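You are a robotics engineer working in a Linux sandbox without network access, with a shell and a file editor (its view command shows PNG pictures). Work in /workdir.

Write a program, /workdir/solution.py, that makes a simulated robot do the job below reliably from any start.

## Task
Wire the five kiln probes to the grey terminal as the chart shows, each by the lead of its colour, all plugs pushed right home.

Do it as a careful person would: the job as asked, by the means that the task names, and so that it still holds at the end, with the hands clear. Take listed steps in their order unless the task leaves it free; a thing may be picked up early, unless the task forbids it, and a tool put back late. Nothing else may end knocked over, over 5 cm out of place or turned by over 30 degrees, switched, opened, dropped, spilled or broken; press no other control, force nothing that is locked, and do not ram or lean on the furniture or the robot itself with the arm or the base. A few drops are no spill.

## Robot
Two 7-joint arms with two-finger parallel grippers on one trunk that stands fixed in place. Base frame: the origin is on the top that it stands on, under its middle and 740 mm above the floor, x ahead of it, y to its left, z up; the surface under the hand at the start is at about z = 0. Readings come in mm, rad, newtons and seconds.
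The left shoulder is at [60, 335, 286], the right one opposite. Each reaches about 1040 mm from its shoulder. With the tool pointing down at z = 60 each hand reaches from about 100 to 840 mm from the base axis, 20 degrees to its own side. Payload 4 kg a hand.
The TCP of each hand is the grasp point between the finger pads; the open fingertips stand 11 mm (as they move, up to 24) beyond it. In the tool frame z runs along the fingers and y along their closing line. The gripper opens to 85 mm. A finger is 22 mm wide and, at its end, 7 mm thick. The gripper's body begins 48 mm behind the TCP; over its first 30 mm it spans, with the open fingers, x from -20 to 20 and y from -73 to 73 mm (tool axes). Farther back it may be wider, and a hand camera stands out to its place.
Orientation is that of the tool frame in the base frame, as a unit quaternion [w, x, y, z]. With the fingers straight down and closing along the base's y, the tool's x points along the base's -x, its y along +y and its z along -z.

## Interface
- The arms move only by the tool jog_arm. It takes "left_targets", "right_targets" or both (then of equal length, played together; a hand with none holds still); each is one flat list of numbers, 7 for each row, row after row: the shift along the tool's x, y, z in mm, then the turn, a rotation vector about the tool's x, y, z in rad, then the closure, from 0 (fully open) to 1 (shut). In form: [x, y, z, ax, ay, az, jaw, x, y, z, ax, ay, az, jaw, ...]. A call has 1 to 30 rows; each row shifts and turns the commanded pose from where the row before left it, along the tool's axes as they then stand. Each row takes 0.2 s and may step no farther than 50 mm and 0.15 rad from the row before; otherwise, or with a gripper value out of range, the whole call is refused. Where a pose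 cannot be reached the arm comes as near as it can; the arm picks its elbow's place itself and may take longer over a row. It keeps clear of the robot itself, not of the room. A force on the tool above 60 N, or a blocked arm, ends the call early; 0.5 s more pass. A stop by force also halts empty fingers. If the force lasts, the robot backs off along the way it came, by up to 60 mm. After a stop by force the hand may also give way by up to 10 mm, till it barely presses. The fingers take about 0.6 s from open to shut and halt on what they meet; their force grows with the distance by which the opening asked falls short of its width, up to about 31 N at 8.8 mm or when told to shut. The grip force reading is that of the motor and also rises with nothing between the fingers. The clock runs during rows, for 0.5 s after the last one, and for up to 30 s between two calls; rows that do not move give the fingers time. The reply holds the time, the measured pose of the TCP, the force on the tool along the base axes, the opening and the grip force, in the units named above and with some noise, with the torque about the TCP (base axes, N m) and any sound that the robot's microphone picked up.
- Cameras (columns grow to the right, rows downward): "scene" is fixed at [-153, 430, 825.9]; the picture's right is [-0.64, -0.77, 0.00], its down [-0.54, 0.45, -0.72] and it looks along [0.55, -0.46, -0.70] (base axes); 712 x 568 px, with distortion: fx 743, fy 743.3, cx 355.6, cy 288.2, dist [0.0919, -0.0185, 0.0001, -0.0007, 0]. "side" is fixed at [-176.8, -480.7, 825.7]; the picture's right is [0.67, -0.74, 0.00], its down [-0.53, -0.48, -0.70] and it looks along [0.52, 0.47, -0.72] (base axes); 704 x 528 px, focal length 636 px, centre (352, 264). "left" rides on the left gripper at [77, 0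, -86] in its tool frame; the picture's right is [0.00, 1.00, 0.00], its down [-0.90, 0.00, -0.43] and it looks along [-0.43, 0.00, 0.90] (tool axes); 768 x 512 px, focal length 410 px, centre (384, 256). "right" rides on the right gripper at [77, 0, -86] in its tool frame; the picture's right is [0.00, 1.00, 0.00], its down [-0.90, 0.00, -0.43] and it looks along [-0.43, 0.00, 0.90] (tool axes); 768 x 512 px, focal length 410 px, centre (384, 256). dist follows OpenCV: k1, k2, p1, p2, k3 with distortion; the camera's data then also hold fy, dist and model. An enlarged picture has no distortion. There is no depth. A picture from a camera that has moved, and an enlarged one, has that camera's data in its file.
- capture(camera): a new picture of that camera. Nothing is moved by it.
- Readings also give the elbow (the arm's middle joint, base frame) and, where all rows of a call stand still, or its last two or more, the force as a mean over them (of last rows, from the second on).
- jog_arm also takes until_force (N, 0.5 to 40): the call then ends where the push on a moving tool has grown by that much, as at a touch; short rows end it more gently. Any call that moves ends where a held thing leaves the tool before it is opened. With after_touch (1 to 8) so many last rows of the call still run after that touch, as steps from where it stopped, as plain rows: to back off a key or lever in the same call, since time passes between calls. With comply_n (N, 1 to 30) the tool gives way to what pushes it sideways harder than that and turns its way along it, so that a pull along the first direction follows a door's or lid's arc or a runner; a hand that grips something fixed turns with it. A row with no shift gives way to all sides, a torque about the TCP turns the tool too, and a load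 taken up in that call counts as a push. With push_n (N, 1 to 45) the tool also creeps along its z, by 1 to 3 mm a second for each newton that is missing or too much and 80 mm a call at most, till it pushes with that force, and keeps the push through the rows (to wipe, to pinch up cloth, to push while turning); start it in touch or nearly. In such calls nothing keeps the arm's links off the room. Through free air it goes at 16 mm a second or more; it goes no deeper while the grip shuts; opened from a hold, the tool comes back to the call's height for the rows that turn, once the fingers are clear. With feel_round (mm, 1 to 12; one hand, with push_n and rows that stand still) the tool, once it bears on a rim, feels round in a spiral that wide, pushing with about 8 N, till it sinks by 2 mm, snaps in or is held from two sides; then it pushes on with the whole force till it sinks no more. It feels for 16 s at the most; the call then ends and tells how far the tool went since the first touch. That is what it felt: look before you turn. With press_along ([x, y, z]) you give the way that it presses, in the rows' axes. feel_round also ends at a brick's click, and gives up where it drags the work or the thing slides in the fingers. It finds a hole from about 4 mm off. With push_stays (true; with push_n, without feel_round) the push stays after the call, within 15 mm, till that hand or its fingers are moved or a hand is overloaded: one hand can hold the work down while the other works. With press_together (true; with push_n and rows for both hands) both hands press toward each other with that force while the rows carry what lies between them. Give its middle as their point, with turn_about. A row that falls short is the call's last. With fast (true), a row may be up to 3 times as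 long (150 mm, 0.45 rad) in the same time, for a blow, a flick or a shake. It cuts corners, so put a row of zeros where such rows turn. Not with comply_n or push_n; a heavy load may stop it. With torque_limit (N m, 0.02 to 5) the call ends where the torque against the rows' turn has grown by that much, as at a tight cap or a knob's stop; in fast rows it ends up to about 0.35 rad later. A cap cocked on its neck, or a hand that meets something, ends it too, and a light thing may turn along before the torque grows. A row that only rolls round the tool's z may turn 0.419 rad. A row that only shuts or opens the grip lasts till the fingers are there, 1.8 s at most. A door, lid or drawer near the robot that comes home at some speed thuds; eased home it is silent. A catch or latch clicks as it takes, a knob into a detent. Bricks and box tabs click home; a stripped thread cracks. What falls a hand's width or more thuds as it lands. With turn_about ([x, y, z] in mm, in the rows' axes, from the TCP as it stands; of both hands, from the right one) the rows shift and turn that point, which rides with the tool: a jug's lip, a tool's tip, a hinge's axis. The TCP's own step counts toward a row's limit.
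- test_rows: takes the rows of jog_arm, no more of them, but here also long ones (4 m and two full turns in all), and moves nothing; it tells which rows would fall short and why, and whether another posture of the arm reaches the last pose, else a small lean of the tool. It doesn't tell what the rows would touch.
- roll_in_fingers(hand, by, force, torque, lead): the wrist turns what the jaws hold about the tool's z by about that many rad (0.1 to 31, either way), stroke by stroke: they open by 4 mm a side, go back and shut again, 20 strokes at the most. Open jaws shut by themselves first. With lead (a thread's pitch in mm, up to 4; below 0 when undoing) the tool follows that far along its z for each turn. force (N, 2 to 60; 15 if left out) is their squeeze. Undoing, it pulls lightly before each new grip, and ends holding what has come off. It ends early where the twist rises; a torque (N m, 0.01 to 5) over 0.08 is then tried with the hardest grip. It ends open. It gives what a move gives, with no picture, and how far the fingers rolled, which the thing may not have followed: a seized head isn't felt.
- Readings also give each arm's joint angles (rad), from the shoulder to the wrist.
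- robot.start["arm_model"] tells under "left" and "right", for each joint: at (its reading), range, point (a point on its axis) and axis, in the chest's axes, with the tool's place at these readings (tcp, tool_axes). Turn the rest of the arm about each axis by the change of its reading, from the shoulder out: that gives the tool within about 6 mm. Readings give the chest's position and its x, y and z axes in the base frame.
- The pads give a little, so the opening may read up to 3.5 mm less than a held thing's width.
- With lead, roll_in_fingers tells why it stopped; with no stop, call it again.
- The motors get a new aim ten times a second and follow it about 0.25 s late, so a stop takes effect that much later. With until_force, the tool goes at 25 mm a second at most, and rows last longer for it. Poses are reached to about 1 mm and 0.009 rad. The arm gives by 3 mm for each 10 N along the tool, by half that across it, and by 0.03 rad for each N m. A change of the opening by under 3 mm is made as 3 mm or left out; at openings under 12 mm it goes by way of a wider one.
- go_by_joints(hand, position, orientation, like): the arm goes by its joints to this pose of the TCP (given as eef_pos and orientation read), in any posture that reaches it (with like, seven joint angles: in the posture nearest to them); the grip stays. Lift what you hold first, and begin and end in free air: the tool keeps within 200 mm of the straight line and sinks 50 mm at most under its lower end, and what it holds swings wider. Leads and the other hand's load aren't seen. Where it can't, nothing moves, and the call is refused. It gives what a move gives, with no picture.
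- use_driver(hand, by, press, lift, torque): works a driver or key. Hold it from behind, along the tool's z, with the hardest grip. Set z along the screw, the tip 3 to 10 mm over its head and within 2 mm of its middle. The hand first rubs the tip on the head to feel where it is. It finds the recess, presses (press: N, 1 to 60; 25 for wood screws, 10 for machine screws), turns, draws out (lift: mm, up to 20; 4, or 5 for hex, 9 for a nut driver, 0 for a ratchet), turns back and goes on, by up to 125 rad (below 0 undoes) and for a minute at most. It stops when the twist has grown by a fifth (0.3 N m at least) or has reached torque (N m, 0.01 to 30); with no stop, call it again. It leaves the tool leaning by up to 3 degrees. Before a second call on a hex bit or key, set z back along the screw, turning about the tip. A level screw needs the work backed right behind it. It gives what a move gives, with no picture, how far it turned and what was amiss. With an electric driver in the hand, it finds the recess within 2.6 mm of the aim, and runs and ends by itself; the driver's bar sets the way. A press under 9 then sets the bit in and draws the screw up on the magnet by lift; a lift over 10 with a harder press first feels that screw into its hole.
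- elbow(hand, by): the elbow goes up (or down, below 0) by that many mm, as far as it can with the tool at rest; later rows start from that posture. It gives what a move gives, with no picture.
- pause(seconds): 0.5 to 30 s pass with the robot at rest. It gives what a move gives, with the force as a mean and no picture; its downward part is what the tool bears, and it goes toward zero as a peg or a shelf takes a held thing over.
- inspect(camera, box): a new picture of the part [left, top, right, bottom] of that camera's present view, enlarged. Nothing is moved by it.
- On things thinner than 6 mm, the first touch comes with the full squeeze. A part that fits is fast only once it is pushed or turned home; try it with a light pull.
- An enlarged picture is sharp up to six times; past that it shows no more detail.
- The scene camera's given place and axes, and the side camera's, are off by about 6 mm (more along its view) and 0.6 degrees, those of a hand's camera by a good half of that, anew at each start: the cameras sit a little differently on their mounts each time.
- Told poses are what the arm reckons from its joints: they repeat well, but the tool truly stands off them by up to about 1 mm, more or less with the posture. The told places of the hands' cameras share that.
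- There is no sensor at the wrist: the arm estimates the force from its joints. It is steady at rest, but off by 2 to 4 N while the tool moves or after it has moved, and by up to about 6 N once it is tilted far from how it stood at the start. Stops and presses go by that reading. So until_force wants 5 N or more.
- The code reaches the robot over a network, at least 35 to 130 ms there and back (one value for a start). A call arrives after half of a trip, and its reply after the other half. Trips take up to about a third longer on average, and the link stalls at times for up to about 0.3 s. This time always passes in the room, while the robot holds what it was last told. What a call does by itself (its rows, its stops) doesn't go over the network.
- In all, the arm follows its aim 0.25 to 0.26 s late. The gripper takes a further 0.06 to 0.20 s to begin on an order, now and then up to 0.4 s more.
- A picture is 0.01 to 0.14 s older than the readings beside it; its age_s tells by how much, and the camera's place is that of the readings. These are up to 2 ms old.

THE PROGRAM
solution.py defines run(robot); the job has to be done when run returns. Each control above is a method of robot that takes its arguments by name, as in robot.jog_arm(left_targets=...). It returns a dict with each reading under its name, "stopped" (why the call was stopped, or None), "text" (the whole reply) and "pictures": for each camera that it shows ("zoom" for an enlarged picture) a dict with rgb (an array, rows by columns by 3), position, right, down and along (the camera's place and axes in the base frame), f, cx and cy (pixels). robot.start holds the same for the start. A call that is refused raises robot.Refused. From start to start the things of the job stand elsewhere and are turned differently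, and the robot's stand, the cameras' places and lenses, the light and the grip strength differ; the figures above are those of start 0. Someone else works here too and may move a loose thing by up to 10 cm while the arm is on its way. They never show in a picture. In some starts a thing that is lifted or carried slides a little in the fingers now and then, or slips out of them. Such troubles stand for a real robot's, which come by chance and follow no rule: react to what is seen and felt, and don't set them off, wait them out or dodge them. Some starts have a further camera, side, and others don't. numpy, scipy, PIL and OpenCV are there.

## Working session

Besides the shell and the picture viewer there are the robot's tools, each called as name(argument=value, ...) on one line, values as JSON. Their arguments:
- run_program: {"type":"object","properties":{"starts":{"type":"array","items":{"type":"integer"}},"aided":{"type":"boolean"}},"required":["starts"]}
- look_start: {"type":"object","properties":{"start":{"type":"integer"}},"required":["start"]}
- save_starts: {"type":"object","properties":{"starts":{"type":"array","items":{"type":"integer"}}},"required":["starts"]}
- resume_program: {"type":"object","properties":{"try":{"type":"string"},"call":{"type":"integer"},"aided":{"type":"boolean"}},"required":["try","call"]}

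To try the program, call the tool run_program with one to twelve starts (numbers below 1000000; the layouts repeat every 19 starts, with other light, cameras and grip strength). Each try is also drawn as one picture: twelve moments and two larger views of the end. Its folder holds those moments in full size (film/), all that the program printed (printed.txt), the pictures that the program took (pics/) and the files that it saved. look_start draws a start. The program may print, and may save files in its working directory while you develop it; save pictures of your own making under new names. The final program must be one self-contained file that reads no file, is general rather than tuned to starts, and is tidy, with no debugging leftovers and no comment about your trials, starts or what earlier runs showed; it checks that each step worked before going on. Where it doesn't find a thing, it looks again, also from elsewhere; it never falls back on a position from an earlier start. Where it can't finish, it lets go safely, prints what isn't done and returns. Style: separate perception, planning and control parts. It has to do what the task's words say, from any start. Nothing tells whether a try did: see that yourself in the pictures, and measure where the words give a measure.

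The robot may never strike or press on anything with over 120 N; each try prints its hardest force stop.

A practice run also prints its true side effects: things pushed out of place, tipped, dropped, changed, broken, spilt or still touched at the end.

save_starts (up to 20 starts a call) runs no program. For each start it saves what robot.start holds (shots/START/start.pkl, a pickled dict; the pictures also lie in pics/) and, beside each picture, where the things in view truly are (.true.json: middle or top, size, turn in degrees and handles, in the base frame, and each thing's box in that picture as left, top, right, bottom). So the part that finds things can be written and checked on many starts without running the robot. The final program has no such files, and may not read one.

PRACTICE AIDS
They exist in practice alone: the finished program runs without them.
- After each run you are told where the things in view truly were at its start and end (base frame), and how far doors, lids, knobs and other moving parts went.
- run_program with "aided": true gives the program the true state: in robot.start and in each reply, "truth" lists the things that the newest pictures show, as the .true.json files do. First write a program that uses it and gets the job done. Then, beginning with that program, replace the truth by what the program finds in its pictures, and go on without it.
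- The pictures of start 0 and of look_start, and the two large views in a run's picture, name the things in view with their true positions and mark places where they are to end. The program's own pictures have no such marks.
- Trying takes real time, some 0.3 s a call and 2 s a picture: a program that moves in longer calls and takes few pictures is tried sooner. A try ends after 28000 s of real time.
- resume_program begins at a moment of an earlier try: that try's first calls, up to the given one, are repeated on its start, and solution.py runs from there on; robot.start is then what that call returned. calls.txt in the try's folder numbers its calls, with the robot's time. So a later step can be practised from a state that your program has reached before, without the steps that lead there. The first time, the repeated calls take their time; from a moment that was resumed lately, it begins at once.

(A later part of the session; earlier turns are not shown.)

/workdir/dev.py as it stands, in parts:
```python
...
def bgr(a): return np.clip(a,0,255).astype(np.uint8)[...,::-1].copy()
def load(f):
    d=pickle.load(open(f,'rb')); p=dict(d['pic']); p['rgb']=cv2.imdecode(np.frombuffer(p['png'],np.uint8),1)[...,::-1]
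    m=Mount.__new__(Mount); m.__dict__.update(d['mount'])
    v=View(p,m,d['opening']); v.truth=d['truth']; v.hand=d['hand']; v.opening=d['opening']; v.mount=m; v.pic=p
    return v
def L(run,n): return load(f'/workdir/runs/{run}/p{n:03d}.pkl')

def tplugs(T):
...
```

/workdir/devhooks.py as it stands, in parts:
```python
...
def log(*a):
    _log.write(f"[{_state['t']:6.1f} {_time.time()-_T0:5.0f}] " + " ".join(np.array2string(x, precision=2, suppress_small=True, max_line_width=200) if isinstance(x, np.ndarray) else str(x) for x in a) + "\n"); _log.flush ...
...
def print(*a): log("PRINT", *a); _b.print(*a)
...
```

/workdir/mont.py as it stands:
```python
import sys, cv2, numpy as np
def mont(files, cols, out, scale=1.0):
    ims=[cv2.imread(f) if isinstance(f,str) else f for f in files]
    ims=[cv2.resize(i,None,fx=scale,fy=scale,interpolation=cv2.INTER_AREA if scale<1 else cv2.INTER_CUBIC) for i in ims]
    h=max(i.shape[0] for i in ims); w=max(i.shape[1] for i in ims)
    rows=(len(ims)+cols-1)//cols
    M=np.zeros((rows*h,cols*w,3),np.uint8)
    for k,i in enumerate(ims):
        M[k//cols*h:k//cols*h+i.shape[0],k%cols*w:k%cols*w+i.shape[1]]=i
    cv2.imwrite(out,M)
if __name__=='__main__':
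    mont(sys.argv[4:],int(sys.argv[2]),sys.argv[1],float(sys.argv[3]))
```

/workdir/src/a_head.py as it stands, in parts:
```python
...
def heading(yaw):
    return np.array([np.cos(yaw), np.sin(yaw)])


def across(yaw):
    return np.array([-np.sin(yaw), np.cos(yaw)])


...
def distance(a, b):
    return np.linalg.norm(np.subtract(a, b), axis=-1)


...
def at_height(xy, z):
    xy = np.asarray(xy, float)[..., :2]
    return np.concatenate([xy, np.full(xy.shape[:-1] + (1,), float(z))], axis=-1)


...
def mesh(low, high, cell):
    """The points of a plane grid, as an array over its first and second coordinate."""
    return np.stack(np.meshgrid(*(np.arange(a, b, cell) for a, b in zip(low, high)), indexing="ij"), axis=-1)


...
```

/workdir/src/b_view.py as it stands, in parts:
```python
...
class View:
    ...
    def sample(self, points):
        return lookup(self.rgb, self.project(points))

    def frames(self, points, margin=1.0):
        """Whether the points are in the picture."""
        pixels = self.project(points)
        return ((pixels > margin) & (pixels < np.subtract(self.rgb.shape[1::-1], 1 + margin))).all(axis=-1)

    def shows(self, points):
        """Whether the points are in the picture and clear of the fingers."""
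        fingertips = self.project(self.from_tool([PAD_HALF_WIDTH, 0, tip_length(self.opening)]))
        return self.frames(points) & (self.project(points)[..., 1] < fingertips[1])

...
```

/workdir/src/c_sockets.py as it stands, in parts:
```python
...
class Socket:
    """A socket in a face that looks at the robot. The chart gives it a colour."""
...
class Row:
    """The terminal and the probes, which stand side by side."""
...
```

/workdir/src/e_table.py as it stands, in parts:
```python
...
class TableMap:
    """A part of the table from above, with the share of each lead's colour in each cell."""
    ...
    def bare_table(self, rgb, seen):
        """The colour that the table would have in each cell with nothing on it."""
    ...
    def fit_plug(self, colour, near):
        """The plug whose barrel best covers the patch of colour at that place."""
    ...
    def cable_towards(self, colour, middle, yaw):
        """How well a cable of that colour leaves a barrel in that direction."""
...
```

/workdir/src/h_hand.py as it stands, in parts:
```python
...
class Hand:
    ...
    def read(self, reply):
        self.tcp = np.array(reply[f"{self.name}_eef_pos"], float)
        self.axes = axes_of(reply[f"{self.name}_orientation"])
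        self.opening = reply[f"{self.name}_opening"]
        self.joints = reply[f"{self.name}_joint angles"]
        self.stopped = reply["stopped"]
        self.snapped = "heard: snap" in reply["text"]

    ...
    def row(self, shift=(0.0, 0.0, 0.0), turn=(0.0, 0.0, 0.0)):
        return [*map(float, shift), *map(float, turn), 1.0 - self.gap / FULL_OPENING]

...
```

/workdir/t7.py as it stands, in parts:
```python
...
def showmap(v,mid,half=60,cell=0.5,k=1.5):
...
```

```bash
cd /workdir && cat dev.py t9.py t7.py t18.py; ls; ls tries 2>/dev/null | tail -20; free -m; ps aux --sort=-rss | head -8
```

```text
import pickle, glob, json, time
import numpy as np, cv2
from mont import mont
exec(''.join(open(f).read() for f in sorted(glob.glob('/workdir/src/[a-y]_*.py'))))
def start_mount(s,h):
    st=pickle.load(open(f'/workdir/shots/{s}/start.pkl','rb'))
    return Mount(st['pictures'][h],np.array(st[h+'_eef_pos']),axes_of(st[h+'_orientation'])),st
def pic(f):
    return list(pickle.load(open(f,'rb'))['pictures'].values())[0]
def bgr(a): return np.clip(a,0,255).astype(np.uint8)[...,::-1].copy()
def load(f):
    d=pickle.load(open(f,'rb')); p=dict(d['pic']); p['rgb']=cv2.imdecode(np.frombuffer(p['png'],np.uint8),1)[...,::-1]
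    m=Mount.__new__(Mount); m.__dict__.update(d['mount'])
    v=View(p,m,d['opening']); v.truth=d['truth']; v.hand=d['hand']; v.opening=d['opening']; v.mount=m; v.pic=p
    return v
def L(run,n): return load(f'/workdir/runs/{run}/p{n:03d}.pkl')

def tplugs(T):
    out=[]
    for t in T:
        if t['name'].endswith('plug'):
            lead=[l for l in T if l['name']==t['name'].replace('plug','lead')]
            c=np.array(t['centre'],float)
            if lead:
                e=min(lead[0]['corners'],key=lambda q:np.linalg.norm(c-q)); d=(c-e)[:2]
            else: d=np.array([0,np.sign(c[1])])
            y=np.radians(t['yaw']+90); d=heading(y)*np.sign(heading(y)@d)
            out.append((t['name'].split()[0],c,d))
    return out
RUNS7=sorted(r.split('/')[-1] for r in glob.glob('/workdir/runs/007_*'))
FACE7=dict(zip(RUNS7,[(460,100),(410,50),(460,-100),(460,0),(460,0),(460,-100),(360,50),(410,-50),(460,50),(460,-100)]))
# validate plug finding against truth, survey pictures (run 007: n=3,4; 008: all survey-like)
import sys
from dev import *
FACE={**FACE7,'008_start0':(460,0),'008_start22':(410,50),'008_start23':(460,-100),'008_start31':(360,50)}
def rowfor(r,truth):
    f,ty=FACE[r]
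    S=[Socket(np.array([f,ty+y],float),None,abs(y)<130,c) for c,y in (('red',347),('yellow',273),('green',198),('blue',-321),('black',-217),('red',50),('yellow',0),('green',100),('blue',-50),('black',-100))]
    for col,c,d in tplugs(truth):
        if c[2]>40 and c[0]>f-15:
            for s in S:
                if s.colour==col and abs(s.xy[1]-c[1])<10: s.filled=True
    return Row(S)
bad=0;tot=0;miss=0;ghost=0;errs=[]
for r in FACE:
    for f in sorted(glob.glob(f'runs/{r}/p*.pkl')):
        d=pickle.load(open(f,'rb'))
        if d['pic']['f']>500 or not d['truth']: continue
        v=load(f); n=int(f[-7:-4])
        if n<3: continue
        close=v.tcp[2]<160
        look=v.axes[2]
        if not close and (look[0]>0.55 or v.tcp[0]>FACE[r][0]+5): continue
        if r.startswith('008') and not close and n%3: continue
        row=rowfor(r,v.truth)
        if close:
            mid=v.through(v.from_tool([0,0,20]),7.5)[:2]*0+ (v.tcp+v.tool[:,2]*(v.tcp[2]-7.5)/-v.tool[2,2])[:2]
            T=TableMap(v,mid-100,mid+100,0.5,row.hides)
        else: T=TableMap(v,(30,-700),(row.face,700),1.0,row.hides)
        tp=[t for t in tplugs(v.truth) if t[1][2]<30]
        for c in COLOURS:
            for p in [p for p in T.plugs if p.colour==c]:
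                if close and distance(p.middle,mid)>40: continue
                cands=[t for t in tp if t[0]==c]
                t=min(cands,key=lambda t:distance(t[1][:2],p.middle)) if cands else None
                if t is None or distance(t[1][:2],p.middle)>25:
                    ghost+=1; print('ghost',r,n,close,c,p.middle.round(),round(p.score,2)); continue
                tot+=1
                e=distance(p.at(-5),t[1][:2])
                flipped=(t[1][:2]-p.middle)@heading(p.yaw)<0
                if flipped: bad+=1; print('FLIP',r,n,close,c,p.middle.round(),round(p.score,2),'true',t[1])
                else:
                    errs.append((close,e))
                    if e>(3 if close else 8): print('off',r,n,close,c,p.middle.round(),round(p.score,2),round(e,1))
E=np.array(errs)
print(tot,'flips',bad,'ghosts',ghost,'close err',np.percentile(E[E[:,0]==1,1],[50,90,100]),'survey',np.percentile(E[E[:,0]==0,1],[50,90,100]))
import sys
from dev import *
PAL=np.array([(0,0,255),(0,220,220),(0,200,0),(255,80,0),(160,160,160)],np.float32)
def showmap(v,mid,half=60,cell=0.5,k=1.5):
    T=TableMap(v,mid-100,mid+100,cell)
    pts=at_height(mesh(mid-100,mid+100,cell),7.5)
    a=bgr(v.sample(pts)); b=np.clip(np.stack([T.shares[c] for c in COLOURS],-1)@PAL,0,255).astype(np.uint8)
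    P=[p for c in COLOURS for p in [p for p in T.plugs if p.colour==c]]
    for p in P:
        q=place(np.array([(0,7.5),(0,-7.5),(-30,-7.5),(-30,7.5),(0,7.5),(0,0),(30,0)]),p.xy,p.yaw)
        for im in (a,b): cv2.polylines(im,[((q-T.low)/cell*16)[:,::-1].astype(np.int32)],False,(255,0,255),1,cv2.LINE_AA,4)
        print('  ',p.colour,p.xy.round(1),round(np.degrees(p.yaw)),round(p.score,2),'cover %.2f'%p.cover(-32,-2))
    c=int((100-half)/cell); return cv2.resize(np.hstack([a[c:-c,c:-c][::-1,::-1],b[c:-c,c:-c][::-1,::-1]]),None,fx=k,fy=k)
if __name__=='__main__':
    ims=[]
    for r,n,m in (('008_start23',12,(340,-315)),('008_start23',29,(440,-271)),('008_start23',63,(338,-320)),('008_start23',66,(342,-320)),('008_start22',27,(266,-9)),('008_start0',20,(425,220))):
        print(r,n); ims.append(showmap(L(r,n),np.array(m,float)))
    mont(ims,2,'view/a.png')
# hold fits against truth
import re,sys
from dev import *
def cases(pats):
    for f in sorted(sum((glob.glob(f'runs/{p}*/log.txt') for p in pats),[])):
        r=f.split('/')[1]; col=None
        for l in open(f):
            if ' STEP ' in l: col=l.split('STEP')[1].split()[1]
            m=re.search(r'HOLD (\S+) (\S+) (\S+) sup (\S+) prior (\S+) (\S+) p(\d+)',l)
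            if m: yield r,int(m[7]),col,np.array(m.groups()[:6],float)
def truth(r,n,col):
    d=pickle.load(open(f'runs/{r}/p{n:03d}.pkl','rb'))
    if not d['truth']: return None
    m=Mount.__new__(Mount); m.__dict__.update(d['mount']); p=d['pic']
    tool=np.array([p['right'],p['down'],p['along']]).T@m.axes; tcp=np.array(p['position'])-tool@m.told
    T=[t for t in d['truth'] if t['name']==col+' plug']
    if not T: return None
    t=min(T,key=lambda t:distance(t['centre'],tcp)); rel=tool.T@(t['centre']-tcp)
    return -rel[0]+5,rel[2],t['tilt']
if __name__=='__main__':
    for r,n,col,h in cases(sys.argv[1:]):
        t=truth(r,n,col)
        if t and (abs(abs(h[2])-abs(t[2]-90))>3 or abs(h[0]-t[0])>2.5 or abs(h[2])>7): print(r,n,col,'fit',h[:4],'true ahead %.1f below %.1f tilt %s'%t)
__pycache__
build.sh
dev.py
devhooks.py
geo.py
kin.py
lg.sh
lib0.py
lib1.py
mont.py
pics
runs
shots
show.sh
solution.py
src
src_v1
src_v2
start0
steps.py
sv.py
sw.py
t1.py
t10.py
t11.py
t12.py
t13.py
t14.py
t15.py
t16.py
t17.py
t18.py
t2.py
t3.py
t4.py
t5.py
t6.py
t7.py
t8.py
t9.py
t_collect.py
view
x_ik.py
x_snag.py
               total        used        free      shared  buff/cache   available
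Mem:            3984         365        3089          13         757        3618
Swap:              0           0           0
USER       PID %CPU %MEM    VSZ   RSS TTY      STAT START   TIME COMMAND
root         1  0.6  0.3  66300 13888 ?        S<Ll 16:26   2:02 /process_api --firecracker-init --addr 0.0.0.0:2024 --max-ws-buffer-size 32768 --block-local-connections --log-vsock-port 5002 --control-vsock-port 5001 --listen-vsock-port 2024 --tcp-readiness-only --auth-required
agent     7564  0.0  0.1   7112  4204 ?        R    21:55   0:00 ps aux --sort=-rss
agent      445  0.0  0.0   6084  3580 ?        Ss   16:26   0:00 bash /dev/fd/3
agent     7556  0.0  0.0   6084  3316 ?        S    21:55   0:00 bash /dev/fd/3
agent     7565  0.0  0.0   7696  3240 ?        S    21:55   0:00 head -8
agent     7557  0.0  0.0   5824  2892 ?        S    21:55   0:00 bash /dev/fd/3
```

```bash
cd /workdir && grep -E "STEP|CLOSE|PRINT|HOLD" runs/013_start56/log.txt | cut -c1-230 | sed -n 20,80p
```

```text
[ 319.2   650] STEP left black barrel at [330. 111.] yaw 90 turn 0 pitch 0 aside 0 -> [ 460. -201.] cost -0.30 risk 1.11 p038 | seen red(330,-475,-104;1.0) red(316,46,96;1.0) yellow(188,101,87;0.9) yellow(160,-432,-91;0.9) blue(24
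[ 323.8   654] CLOSE none p039 red(317,45,95;1.0) blue(249,58,74;1.0) black(330,109,92;0.9)
[ 327.2   661] STEP left black barrel at [330. 109.] yaw 92 turn 0 pitch 0 aside 0 -> [ 460. -201.] cost 1.83 risk 2.79 p041 | seen red(329,-476,-105;1.0) red(315,46,96;1.0) yellow(188,100,86;0.9) yellow(159,-432,-94;0.9) blue(204
[ 332.1   664] CLOSE [329.74 109.01] yaw 91 score 0.92 TRUE black plug [329.0, 110.0, 8.0] rel [-19.3  -1.5 121.7] tilt 90
[ 356.3  1128] HOLD 28.2 18.7 15.2 sup 0.39 prior 20.4 19.4 p043
[ 356.3  1128] PRINT The black plug needs another try: it sits badly in the fingers.
[ 386.3  1165] STEP right black barrel at [ 241. -153.] yaw 142 turn 180 pitch 0 aside 0 -> None cost 0.52 risk 0.00 p045 | seen red(330,-475,-104;1.0) red(315,45,97;0.9) yellow(160,-432,-93;0.9) yellow(188,100,87;0.9) blue(250,65
[ 392.0  1168] CLOSE [ 239.48 -152.24] yaw 142 score 0.56 TRUE black plug [259.0, -167.0, 8.0] rel [ -3.3   0.9 122.6] tilt 90
[ 429.3  1212] STEP left black barrel at [ 281. -150.] yaw 143 turn 0 pitch 0 aside 0 -> [ 460. -201.] cost 0.84 risk 0.03 p048 | seen red(329,-475,-105;1.0) red(315,46,96;0.9) yellow(160,-432,-92;0.9) yellow(188,100,87;0.9) blue(
[ 436.9  1217] CLOSE [ 280.8  -147.99] yaw 138 score 0.84 TRUE black plug [300.0, -163.0, 7.0] rel [  1.2  -1.9 123.8] tilt 90
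[ 454.7  1246] HOLD 23.6 19.8 28.2 sup 0.36 prior 19.9 20.0 p050
[ 454.7  1246] PRINT The black plug needs another try: it sits badly in the fingers.
[ 485.4  1289] STEP right black barrel at [ 233. -138.] yaw 173 turn 0 pitch 0 aside 0 -> [ 460. -201.] cost 0.79 risk 0.00 p052 | seen red(330,-475,-104;1.0) red(316,46,97;1.0) yellow(187,101,87;0.9) yellow(160,-432,-91;0.9) blue
[ 493.9  1294] CLOSE none p053 black(274,-144,-10;0.4)
[ 500.4  1303] STEP right black barrel at [ 274. -144.] yaw -10 turn 0 pitch 0 aside 0 -> [ 460. -201.] cost 0.15 risk 0.10 p055 | seen red(330,-475,-104;1.0) red(316,46,97;1.0) yellow(188,100,87;0.9) yellow(160,-432,-92;0.9) blue
[ 506.0  1307] CLOSE none p056 black(235,-138,172;0.4)
[ 510.5  1316] STEP left black ends at [148. 621.] yaw 118 turn -90 pitch 0 aside 0 -> None cost 1.69 risk 0.00 p058 | seen red(330,-475,-105;1.0) red(316,45,96;1.0) yellow(160,-432,-93;0.9) yellow(188,101,87;0.9) blue(206,-464,-9
[ 517.0  1321] CLOSE none p059 black(114,658,-180;0.7) black(90,658,-180;0.7) black(206,555,0;0.6) black(113,559,-180;0.5)
[ 521.1  1329] STEP right black ends at [ 235. -138.] yaw 172 turn 90 pitch 0 aside 0 -> None cost 1.59 risk 0.00 p061 | seen red(330,-475,-105;1.0) red(316,46,96;1.0) yellow(188,100,87;0.9) yellow(160,-432,-92;0.9) blue(206,-464,
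[ 527.2  1333] CLOSE [ 233.68 -137.25] yaw 171 score 0.46 TRUE black plug [238.0, -137.0, 8.0] rel [  0.6 -11.3 121.6] tilt 86
[ 565.8  1393] STEP right black barrel at [ 264. -110.] yaw -28 turn 0 pitch 0 aside 0 -> [ 460. -201.] cost 0.65 risk 0.13 p064 | seen red(330,-475,-104;1.0) red(316,47,95;1.0) yellow(160,-432,-93;0.9) yellow(188,101,87;0.9) blue
[ 571.5  1397] CLOSE none p065 black(237,-95,156;0.5)
[ 574.8  1405] STEP right black ends at [237. -95.] yaw 156 turn 90 pitch 0 aside 0 -> None cost 2.33 risk 0.00 p067 | seen red(330,-475,-104;1.0) red(316,47,95;1.0) yellow(188,101,86;0.9) yellow(160,-431,-92;0.9) blue(206,-464,-9
[ 581.4  1409] CLOSE none p068 black(264,-107,-26;0.4)
[ 586.1  1418] STEP right black barrel at [ 264. -107.] yaw -26 turn 0 pitch 0 aside 0 -> [ 460. -201.] cost 1.11 risk 0.14 p070 | seen red(330,-475,-104;1.0) red(316,47,95;1.0) yellow(188,101,87;0.9) yellow(160,-432,-93;0.9) blue
[ 591.2  1422] CLOSE none p071 black(238,-94,154;0.6)
[ 595.0  1431] STEP right black neck at [238. -94.] yaw 154 turn 180 pitch 0 aside 0 -> None cost 2.49 risk 0.00 p073 | seen red(330,-475,-104;1.0) red(316,47,95;1.0) yellow(160,-432,-93;0.9) yellow(188,101,86;0.9) blue(206,-464,-
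[ 601.4  1435] CLOSE none p074 black(263,-107,-26;0.5) black(317,-83,92;0.4)
[ 605.3  1443] STEP right black barrel at [ 263. -107.] yaw -26 turn 0 pitch 0 aside 0 -> [ 460. -201.] cost 1.54 risk 0.11 p076 | seen red(330,-475,-105;1.0) red(316,47,94;1.0) yellow(160,-432,-93;0.9) yellow(188,101,87;0.9) blue
[ 610.8  1447] CLOSE none p077 black(237,-95,156;0.5)
[ 613.9  1454] STEP left black ends at [145. 631.] yaw 113 turn -90 pitch 0 aside 0 -> None cost 2.84 risk 0.00 p079 | seen red(330,-475,-104;1.0) red(316,47,95;1.0) yellow(188,100,87;0.9) yellow(160,-432,-92;0.9) blue(206,-464,-9
[ 620.5  1459] CLOSE none p080 black(179,563,-0;0.8) black(112,671,-180;0.7) black(86,671,180;0.7)
[ 624.8  1467] STEP left black barrel at [237. -95.] yaw 156 turn 0 pitch 0 aside 0 -> [ 460. -201.] cost 2.73 risk 0.00 p082 | seen red(330,-475,-105;1.0) red(316,47,94;1.0) yellow(160,-432,-93;0.9) yellow(188,101,87;0.9) blue(20
[ 632.9  1474] CLOSE [238.27 -93.97] yaw 154 score 0.37 TRUE black plug [242.0, -95.0, 8.0] rel [-13.9  -1.2 122.6] tilt 88
[ 653.5  1514] HOLD 22.3 19.7 -1.6 sup 0.44 prior 20.0 19.4 p084
[ 680.2  1548] STEP left blue barrel at [250.  65.] yaw 77 turn 0 pitch 0 aside 0 -> [ 460. -151.] cost 0.65 risk 0.01 p086 | seen red(330,-475,-104;1.0) red(316,47,95;1.0) yellow(160,-431,-93;0.9) yellow(188,101,86;0.9) blue(206,
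```

```bash
cd /workdir && cat > t19.py <<'E'
from dev import *
from t7 import showmap
ims=[]
for r,n,m in (('013_start56',46,(250,-160)),('013_start56',49,(290,-155)),('013_start56',53,(250,-140)),('013_start56',65,(250,-100)),('013_start56',71,(250,-100)),('013_start56',39,(330,100))):
    print(r,n); ims.append(showmap(L(r,n),np.array(m,float),half=80,k=1.2))
mont(ims,2,'view/a.png')
E
python3 t19.py
```

```text
013_start56 46
   black [ 239.4 -152.1] 142 0.58 cover 0.00
   black [293.8 -68.4] 69 0.42 cover 0.00
013_start56 49
   black [ 280.5 -147.8] 139 0.82 cover 0.10
013_start56 53
   black [ 274.2 -147.1] -18 0.63 cover 0.13
013_start56 65
   black [236.8 -94.8] 156 0.52 cover 0.00
013_start56 71
   black [237.  -94.6] 156 0.61 cover 0.00
013_start56 39
   red [316.9  45.6] 95 0.83 cover 0.00
   blue [248.6  58.2] 74 0.94 cover 0.00
   black [329.5 109.3] 93 0.89 cover 0.00
```

View /workdir/view/a.png

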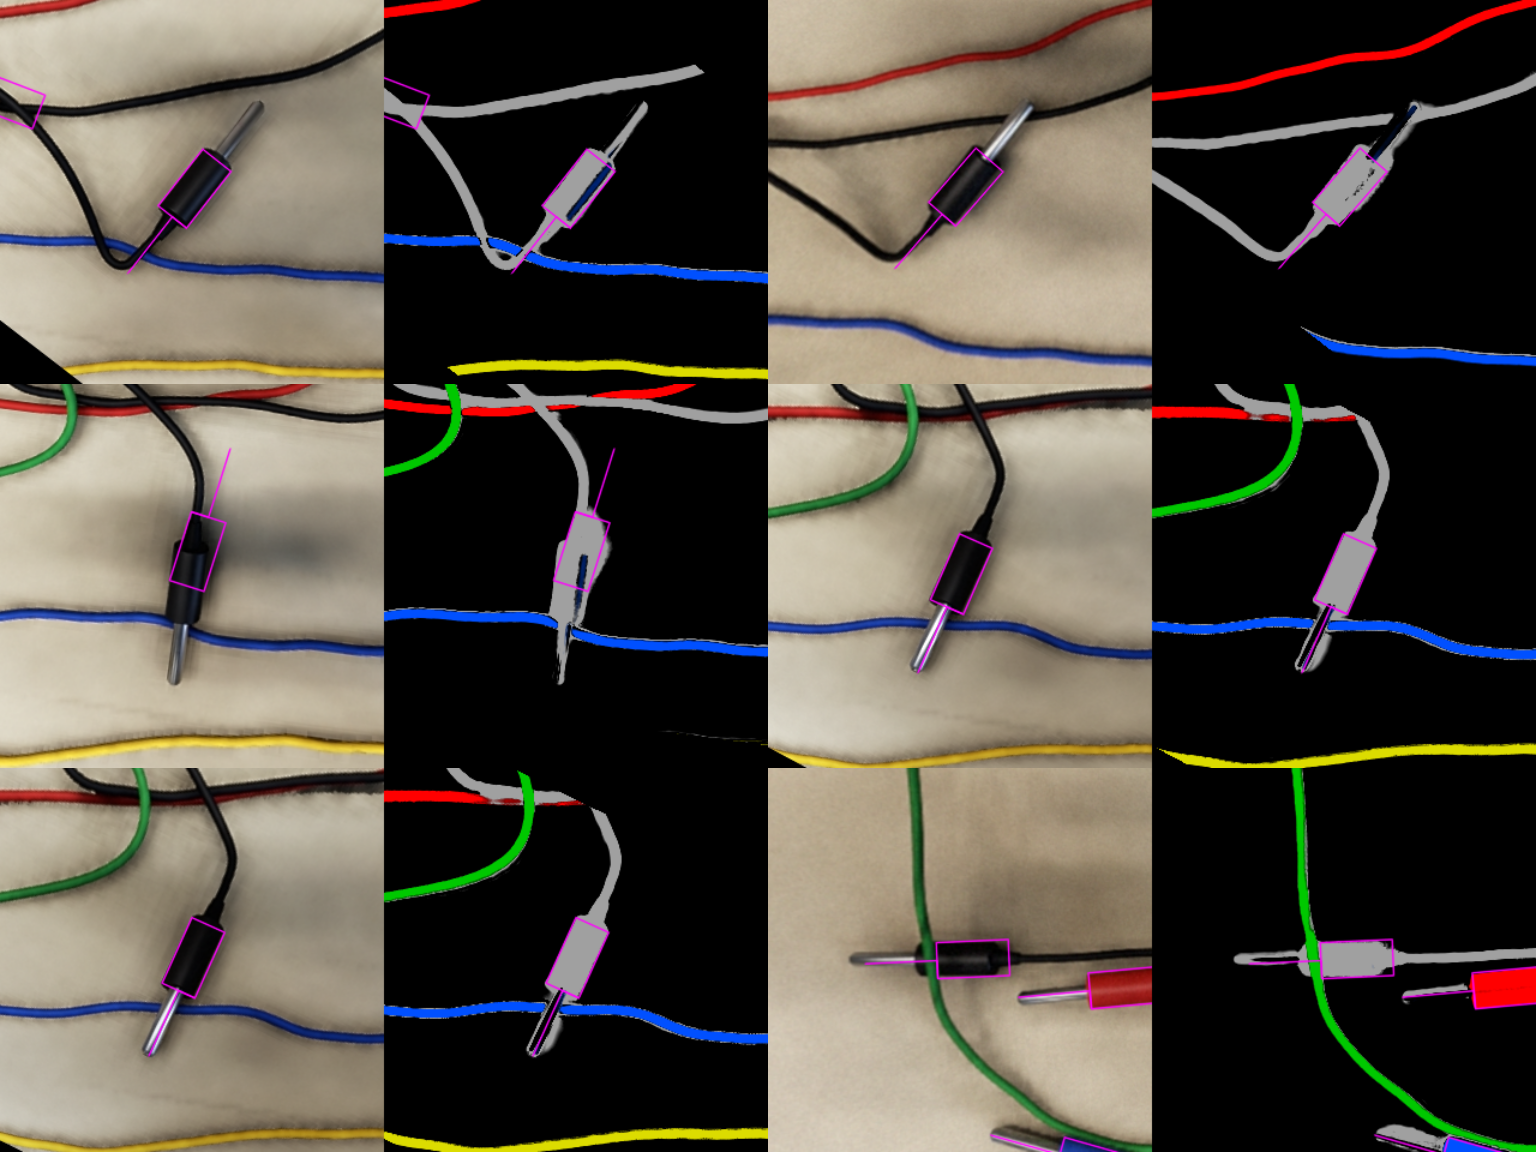

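```bash
cd /workdir && cat > t20.py <<'E'
# collect small crops of maps round black plugs, with truth
import re,sys
from dev import *
out=[]
for f in sorted(sum((glob.glob(f'runs/{p}*/log.txt') for p in ('010','012','013')),[])):
    r=f.split('/')[1]; txt=open(f).read()
    m=re.search(r'ROW (\S+)',txt)
    if not m: continue
    face=float(m[1])
    ns=set(int(x) for x in re.findall(r'PIC p(\d+) capture',txt))
    last={}
    for n in sorted(ns):
        if n<8: continue
        try: v=L(r,n)
        except Exception: continue
        if not v.truth or v.axes[2][0]>0.75 and v.tcp[2]>200: continue
        close=v.tcp[2]<170
        for col,c,d in tplugs(v.truth):
            if col!='black' or c[2]>16 or c[0]>face-15: continue
            if not v.shows(np.array([c+(30,30,0),c-(30,30,0),c+(30,-30,0),c-(30,-30,0)])).all(): continue
            if close and distance(c[:2],v.tcp[:2])>70: continue
            key=(v.hand,close,int(c[0]//8),int(c[1]//8))
            if key in last and not close: continue
            last[key]=1
            out.append((r,n,close,c,face))
pickle.dump(out,open('black_cases.pkl','wb')); print(len(out),sum(o[2] for o in out))
E
time python3 t20.py
```

```text
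378 109
real	0m14.891s
user	0m13.625s
sys	0m0.434s
```

```bash
cd /workdir && cat > t21.py <<'E'
import sys
from dev import *
cases=pickle.load(open('black_cases.pkl','rb'))
rows=[]
for r,n,close,c,face in cases:
    v=L(r,n); row=Row([Socket(np.array([face,y],float),None,False,'x') for y in (-400,400)])
    cell=0.5 if close else 1.0; h=100 if close else 200
    T=TableMap(v,c[:2]-h,c[:2]+h,cell,row.hides)
    pts=at_height(mesh(c[:2]-h,c[:2]+h,cell),7.5); rgb=v.sample(pts)
    level=(rgb/T.bare_table(rgb,T.seen>0)).mean(-1).astype(np.float32)
    share=T.shares['black']; bulk=cv2.GaussianBlur(share,(0,0),4.5/cell)
    peaks=np.argwhere((bulk>0.55)&(bulk==cv2.dilate(bulk,np.ones((int(12/cell),)*2))))*cell+T.low
    peaks=[p for p in peaks if distance(p,c[:2])<28]
    if not peaks: rows.append((r,n,close,None)); continue
    p=max((T.fit_plug('black',q) for q in peaks),key=lambda p:p.score)
    ok=(c[:2]-p.middle)@heading(p.yaw)
    yaw=p.yaw if ok>0 else p.yaw+np.pi   # true pin direction
    f=[]
    for y in (yaw,yaw+np.pi):
        cab=T.cable_towards('black',p.middle,y)
        lens=np.arange(21.,41,1.5); sl=np.linspace(-.25,.25,11)[:,None,None]; of=np.linspace(-3,3,5)[None,:,None]
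        aside=sl*(lens-20)+of
        P=p.middle+lens[:,None]*heading(y)+aside[...,None]*across(y)
        lv=T.read(level,P)
        f+= [cab, lv.mean(-1).min()]
    rows.append((r,n,close,dict(ok=ok,err=distance(p.middle+10*heading(yaw),c[:2]),score=p.score,f=f)))
pickle.dump(rows,open('black_rows.pkl','wb'))
E
time python3 t21.py; cat > t22.py <<'E'
import pickle,numpy as np,cv2
rows=pickle.load(open('black_rows.pkl','rb'))
im=np.full((700,1400,3),255,np.uint8)
for r,n,close,d in rows:
    if d is None: print('none',r,n,close); continue
    f=d['f']; x=f[2]-f[0]; y=f[1]-f[3]
    if d['err']>8: print('off',r,n,close,round(d['err']),round(d['score'],2),np.round(f,2)); continue
    if x<0.1 or y<0.03: print(r,n,close,'ok %.1f'%d['ok'],round(d['score'],2),'cable pin %.2f cab %.2f | level pin %.2f cab %.2f'%(f[0],f[2],f[1],f[3]))
    cv2.circle(im,(int(700*close+350+300*x),int(350-400*y)),3,(0,0,255) if close else (255,0,0),-1)
for k in (0,700): cv2.line(im,(k+350,0),(k+350,700),(0,0,0)); 
cv2.line(im,(0,350),(1400,350),(0,0,0)); cv2.imwrite('view/a.png',im)
E
python3 t22.py | head -90
```

```text
010_start23 76 False ok -6.3 0.71 cable pin 1.00 cab 0.00 | level pin 0.14 cab 0.78
010_start31 10 False ok 10.5 0.87 cable pin 0.24 cab 0.95 | level pin 0.25 cab 0.22
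off 010_start31 37 False 9 0.51 [0.24 0.38 0.41 0.04]
010_start31 41 False ok -4.5 0.2 cable pin 0.11 cab 0.00 | level pin 0.28 cab 0.28
010_start31 45 False ok -13.8 0.2 cable pin 0.21 cab 0.13 | level pin 0.15 cab 0.09
off 010_start31 48 False 14 0.21 [0.06 0.25 0.59 0.03]
off 010_start31 52 False 13 0.29 [0.   0.21 0.51 0.03]
off 010_start31 62 False 12 0.33 [0.   0.22 0.63 0.02]
off 010_start31 65 False 12 0.62 [0.   0.2  0.24 0.56]
010_start31 109 False ok 12.7 0.33 cable pin 0.27 cab 0.27 | level pin 0.45 cab 0.31
010_start31 114 False ok -9.6 0.56 cable pin 0.38 cab 0.00 | level pin 0.28 cab 0.17
012_start44 28 False ok 13.4 0.9 cable pin 0.23 cab 0.90 | level pin 0.29 cab 0.30
012_start49 18 True ok -11.3 0.83 cable pin 0.22 cab 0.00 | level pin 0.47 cab 0.05
off 012_start54 21 False 13 0.31 [0.34 0.4  0.42 0.4 ]
013_start42 11 False ok 10.0 0.78 cable pin 0.13 cab 0.98 | level pin 0.07 cab 0.07
013_start50 29 False ok 5.5 0.41 cable pin 0.53 cab 0.57 | level pin 0.52 cab 0.23
013_start56 44 False ok -8.4 0.62 cable pin 0.32 cab 0.07 | level pin 0.39 cab 0.08
013_start56 45 False ok -8.3 0.77 cable pin 0.32 cab 0.11 | level pin 0.46 cab 0.12
013_start56 46 True ok -9.7 0.58 cable pin 0.29 cab 0.15 | level pin 0.42 cab 0.06
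013_start56 47 False ok -8.3 0.65 cable pin 0.56 cab 0.16 | level pin 0.25 cab 0.10
013_start56 48 False ok -7.8 0.94 cable pin 0.56 cab 0.15 | level pin 0.49 cab 0.11
013_start56 49 True ok -9.4 0.85 cable pin 0.79 cab 0.18 | level pin 0.46 cab 0.10
013_start56 51 False ok 10.7 0.29 cable pin 0.24 cab 0.26 | level pin 0.43 cab 0.11
off 013_start56 53 True 12 0.61 [0.45 0.27 0.   0.31]
013_start56 62 True ok -10.9 0.39 cable pin 0.24 cab 0.22 | level pin 0.60 cab 0.05
013_start56 63 False ok -13.1 0.48 cable pin 0.28 cab 0.17 | level pin 0.46 cab 0.12
013_start56 64 False ok -11.5 0.4 cable pin 0.23 cab 0.21 | level pin 0.47 cab 0.14
013_start56 65 True ok 10.3 0.44 cable pin 0.21 cab 0.24 | level pin 0.41 cab 0.03
013_start56 68 True ok 9.9 0.42 cable pin 0.23 cab 0.25 | level pin 0.61 cab 0.04
013_start56 74 True ok 9.7 0.44 cable pin 0.19 cab 0.21 | level pin 0.51 cab 0.06
013_start56 77 True ok 10.2 0.56 cable pin 0.22 cab 0.32 | level pin 0.35 cab 0.04
013_start56 83 True ok 11.3 0.42 cable pin 0.21 cab 0.29 | level pin 0.52 cab 0.05
real	0m46.990s
user	0m45.675s
sys	0m2.290s
```

View /workdir/view/a.png

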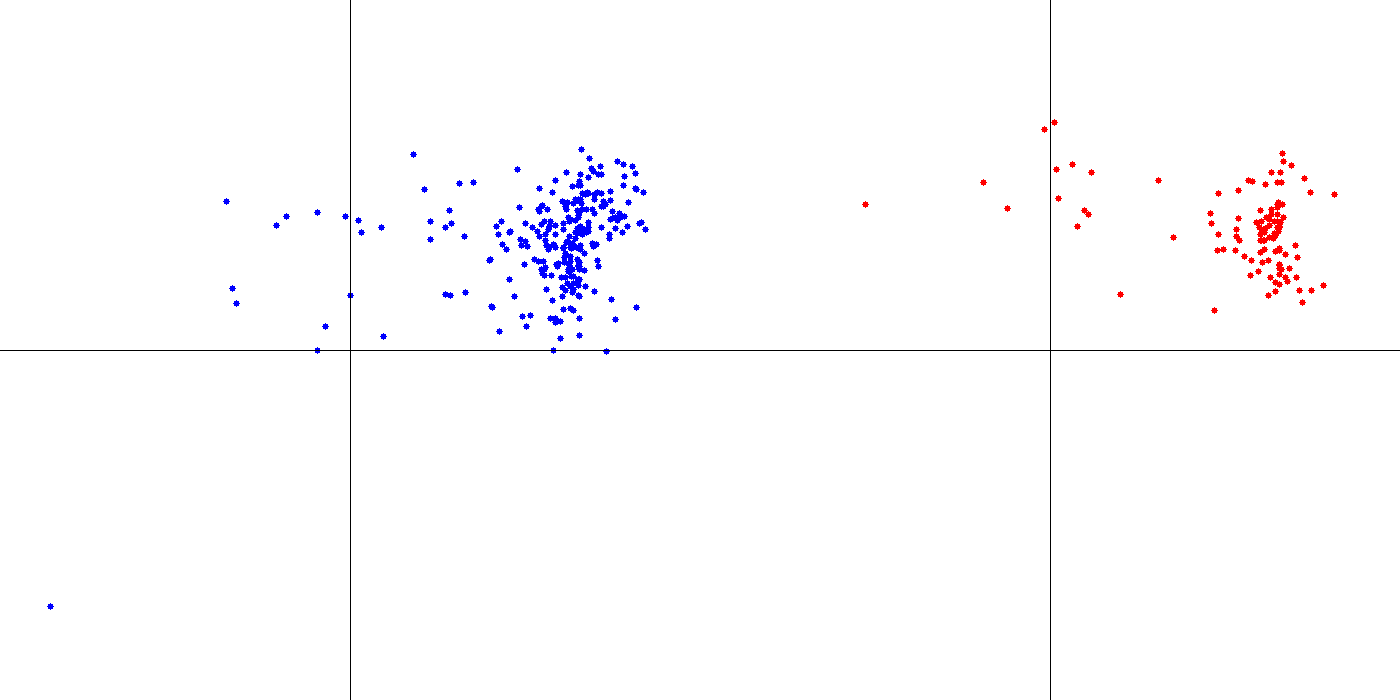

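```bash
cd /workdir && cat > t19.py <<'E'
from dev import *
from t7 import showmap
ims=[]
for r,n,m in (('013_start56',59,(150,600)),('013_start56',57,(150,600)),('013_start56',80,(150,600)),('013_start56',78,(150,600))):
    print(r,n); v=L(r,n); ims.append(showmap(v,np.array(m,float),half=95,k=1.0))
ims+= [bgr(L('013_start56',57).rgb),bgr(L('013_start56',59).rgb)]
mont(ims,2,'view/a.png')
E
python3 t19.py; python3 - <<'E'
import json
d=json.load(open('/workdir/shots/0/pics/000_scene.true.json')) if False else None
import glob
f=glob.glob('/workdir/shots/0/**/*scene*.true.json',recursive=True)[0]
d=json.load(open(f))
for t in (d if isinstance(d,list) else d.get('things',d)):
    if 'plug' not in t['name'] and 'lead' not in t['name']: print({k:t[k] for k in t if k in('name','centre','size','top')})
E
```

```text
013_start56 59
   black [ 95.8 658. ] 180 0.72 cover 0.00
   black [180.5 658. ] 0 0.71 cover 0.00
   black [111.  558.5] 180 0.49 cover 0.00
   black [214. 553.] 0 0.48 cover 0.00
013_start56 57
   black [189.4 545.7] -62 0.53 cover 0.00
013_start56 80
   black [193.5 563. ] 0 0.72 cover 0.00
   black [182.5 671. ] 0 0.66 cover 0.00
   black [ 77.2 670.9] 179 0.66 cover 0.00
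013_start56 78
   black [181.7 559. ] -61 0.4 cover 0.00
{'name': 'wiring chart', 'centre': [715.0, -57.0, 133.0], 'size': [420.0, 193.0, 265.0]}
```

View /workdir/view/a.png

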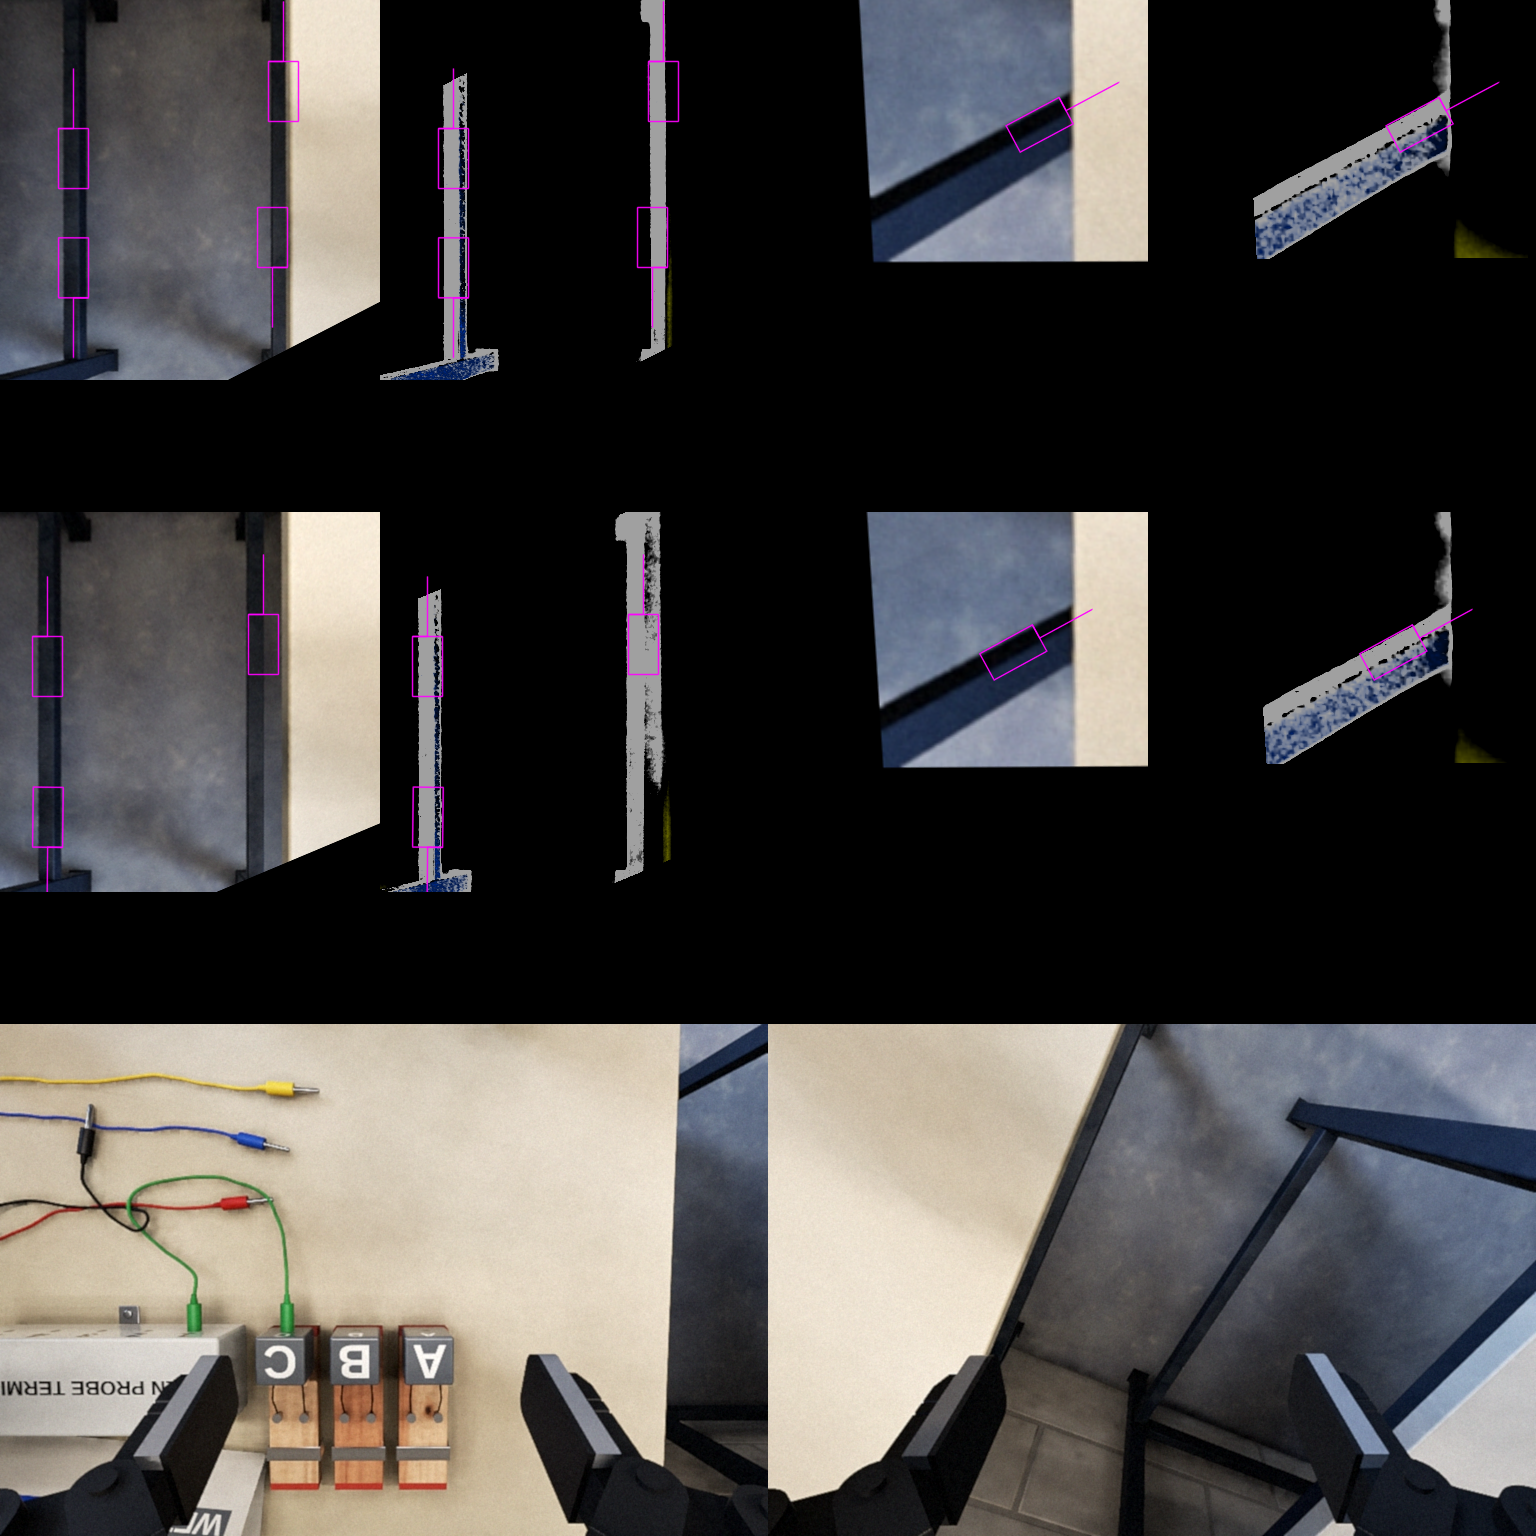

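```bash
cd /workdir && cat > t23.py <<'E'
import re
from dev import *
for f in sorted(sum((glob.glob(f'runs/{p}*/log.txt') for p in ('012','013')),[])):
    r=f.split('/')[1]; txt=open(f).read()
    m=re.search(r'ROW (\S+) (.*)',txt)
    if not m: continue
    ys=[s[2] for s in eval(m[2])]; mid=(min(ys)+max(ys))/2
    n=int(re.search(r'STEP.* p(\d+) \|',txt)[1]); out=[]
    for k,s in ((n-1,1),(n,-1)):
        v=L(r,k); y=s*np.arange(0,900,2.); P=np.stack([300+0*y,y,0*y],-1); c=v.sample(P); ok=v.frames(P)
        rb=c[:,0]/(c[:,2]+1); good=ndimage.median_filter(rb,21)>1.02
        e=np.argmax(~good|~ok); out.append((int(y[e]),'edge' if ok[e] else 'frame'))
    print(r,int(r.split('start')[1])%19,'mid %.0f'%mid,out)
E
python3 t23.py
```

```text
012_start39 1 mid 15 [(74, 'edge'), (-658, 'frame')]
012_start43 5 mid 14 [(650, 'edge'), (-28, 'edge')]
012_start44 6 mid 13 [(646, 'frame'), (-346, 'edge')]
012_start45 7 mid 15 [(648, 'frame'), (-648, 'frame')]
012_start46 8 mid -35 [(604, 'edge'), (-274, 'edge')]
012_start48 10 mid 14 [(652, 'edge'), (-216, 'edge')]
012_start49 11 mid -87 [(552, 'edge'), (-132, 'edge')]
012_start51 13 mid -35 [(602, 'edge'), (-648, 'frame')]
012_start52 14 mid 65 [(654, 'frame'), (-644, 'frame')]
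012_start53 15 mid 14 [(0, 'edge'), (-252, 'edge')]
012_start54 16 mid 15 [(650, 'edge'), (-662, 'frame')]
012_start55 17 mid -35 [(654, 'frame'), (-218, 'edge')]
013_start38 0 mid 15 [(648, 'edge'), (-202, 'edge')]
013_start40 2 mid 116 [(648, 'frame'), (-110, 'edge')]
013_start41 3 mid 65 [(656, 'frame'), (-650, 'frame')]
013_start42 4 mid -85 [(558, 'edge'), (-644, 'frame')]
013_start47 9 mid 16 [(232, 'edge'), (-236, 'edge')]
013_start50 12 mid 66 [(654, 'frame'), (-658, 'frame')]
013_start56 18 mid -87 [(550, 'edge'), (-230, 'edge')]
013_start58 1 mid 14 [(0, 'edge'), (0, 'edge')]
013_start63 6 mid 16 [(650, 'edge'), (-342, 'edge')]
013_start65 8 mid -34 [(600, 'edge'), (-270, 'edge')]
013_start68 11 mid -85 [(550, 'edge'), (-666, 'frame')]
013_start70 13 mid -35 [(602, 'edge'), (-648, 'frame')]
```

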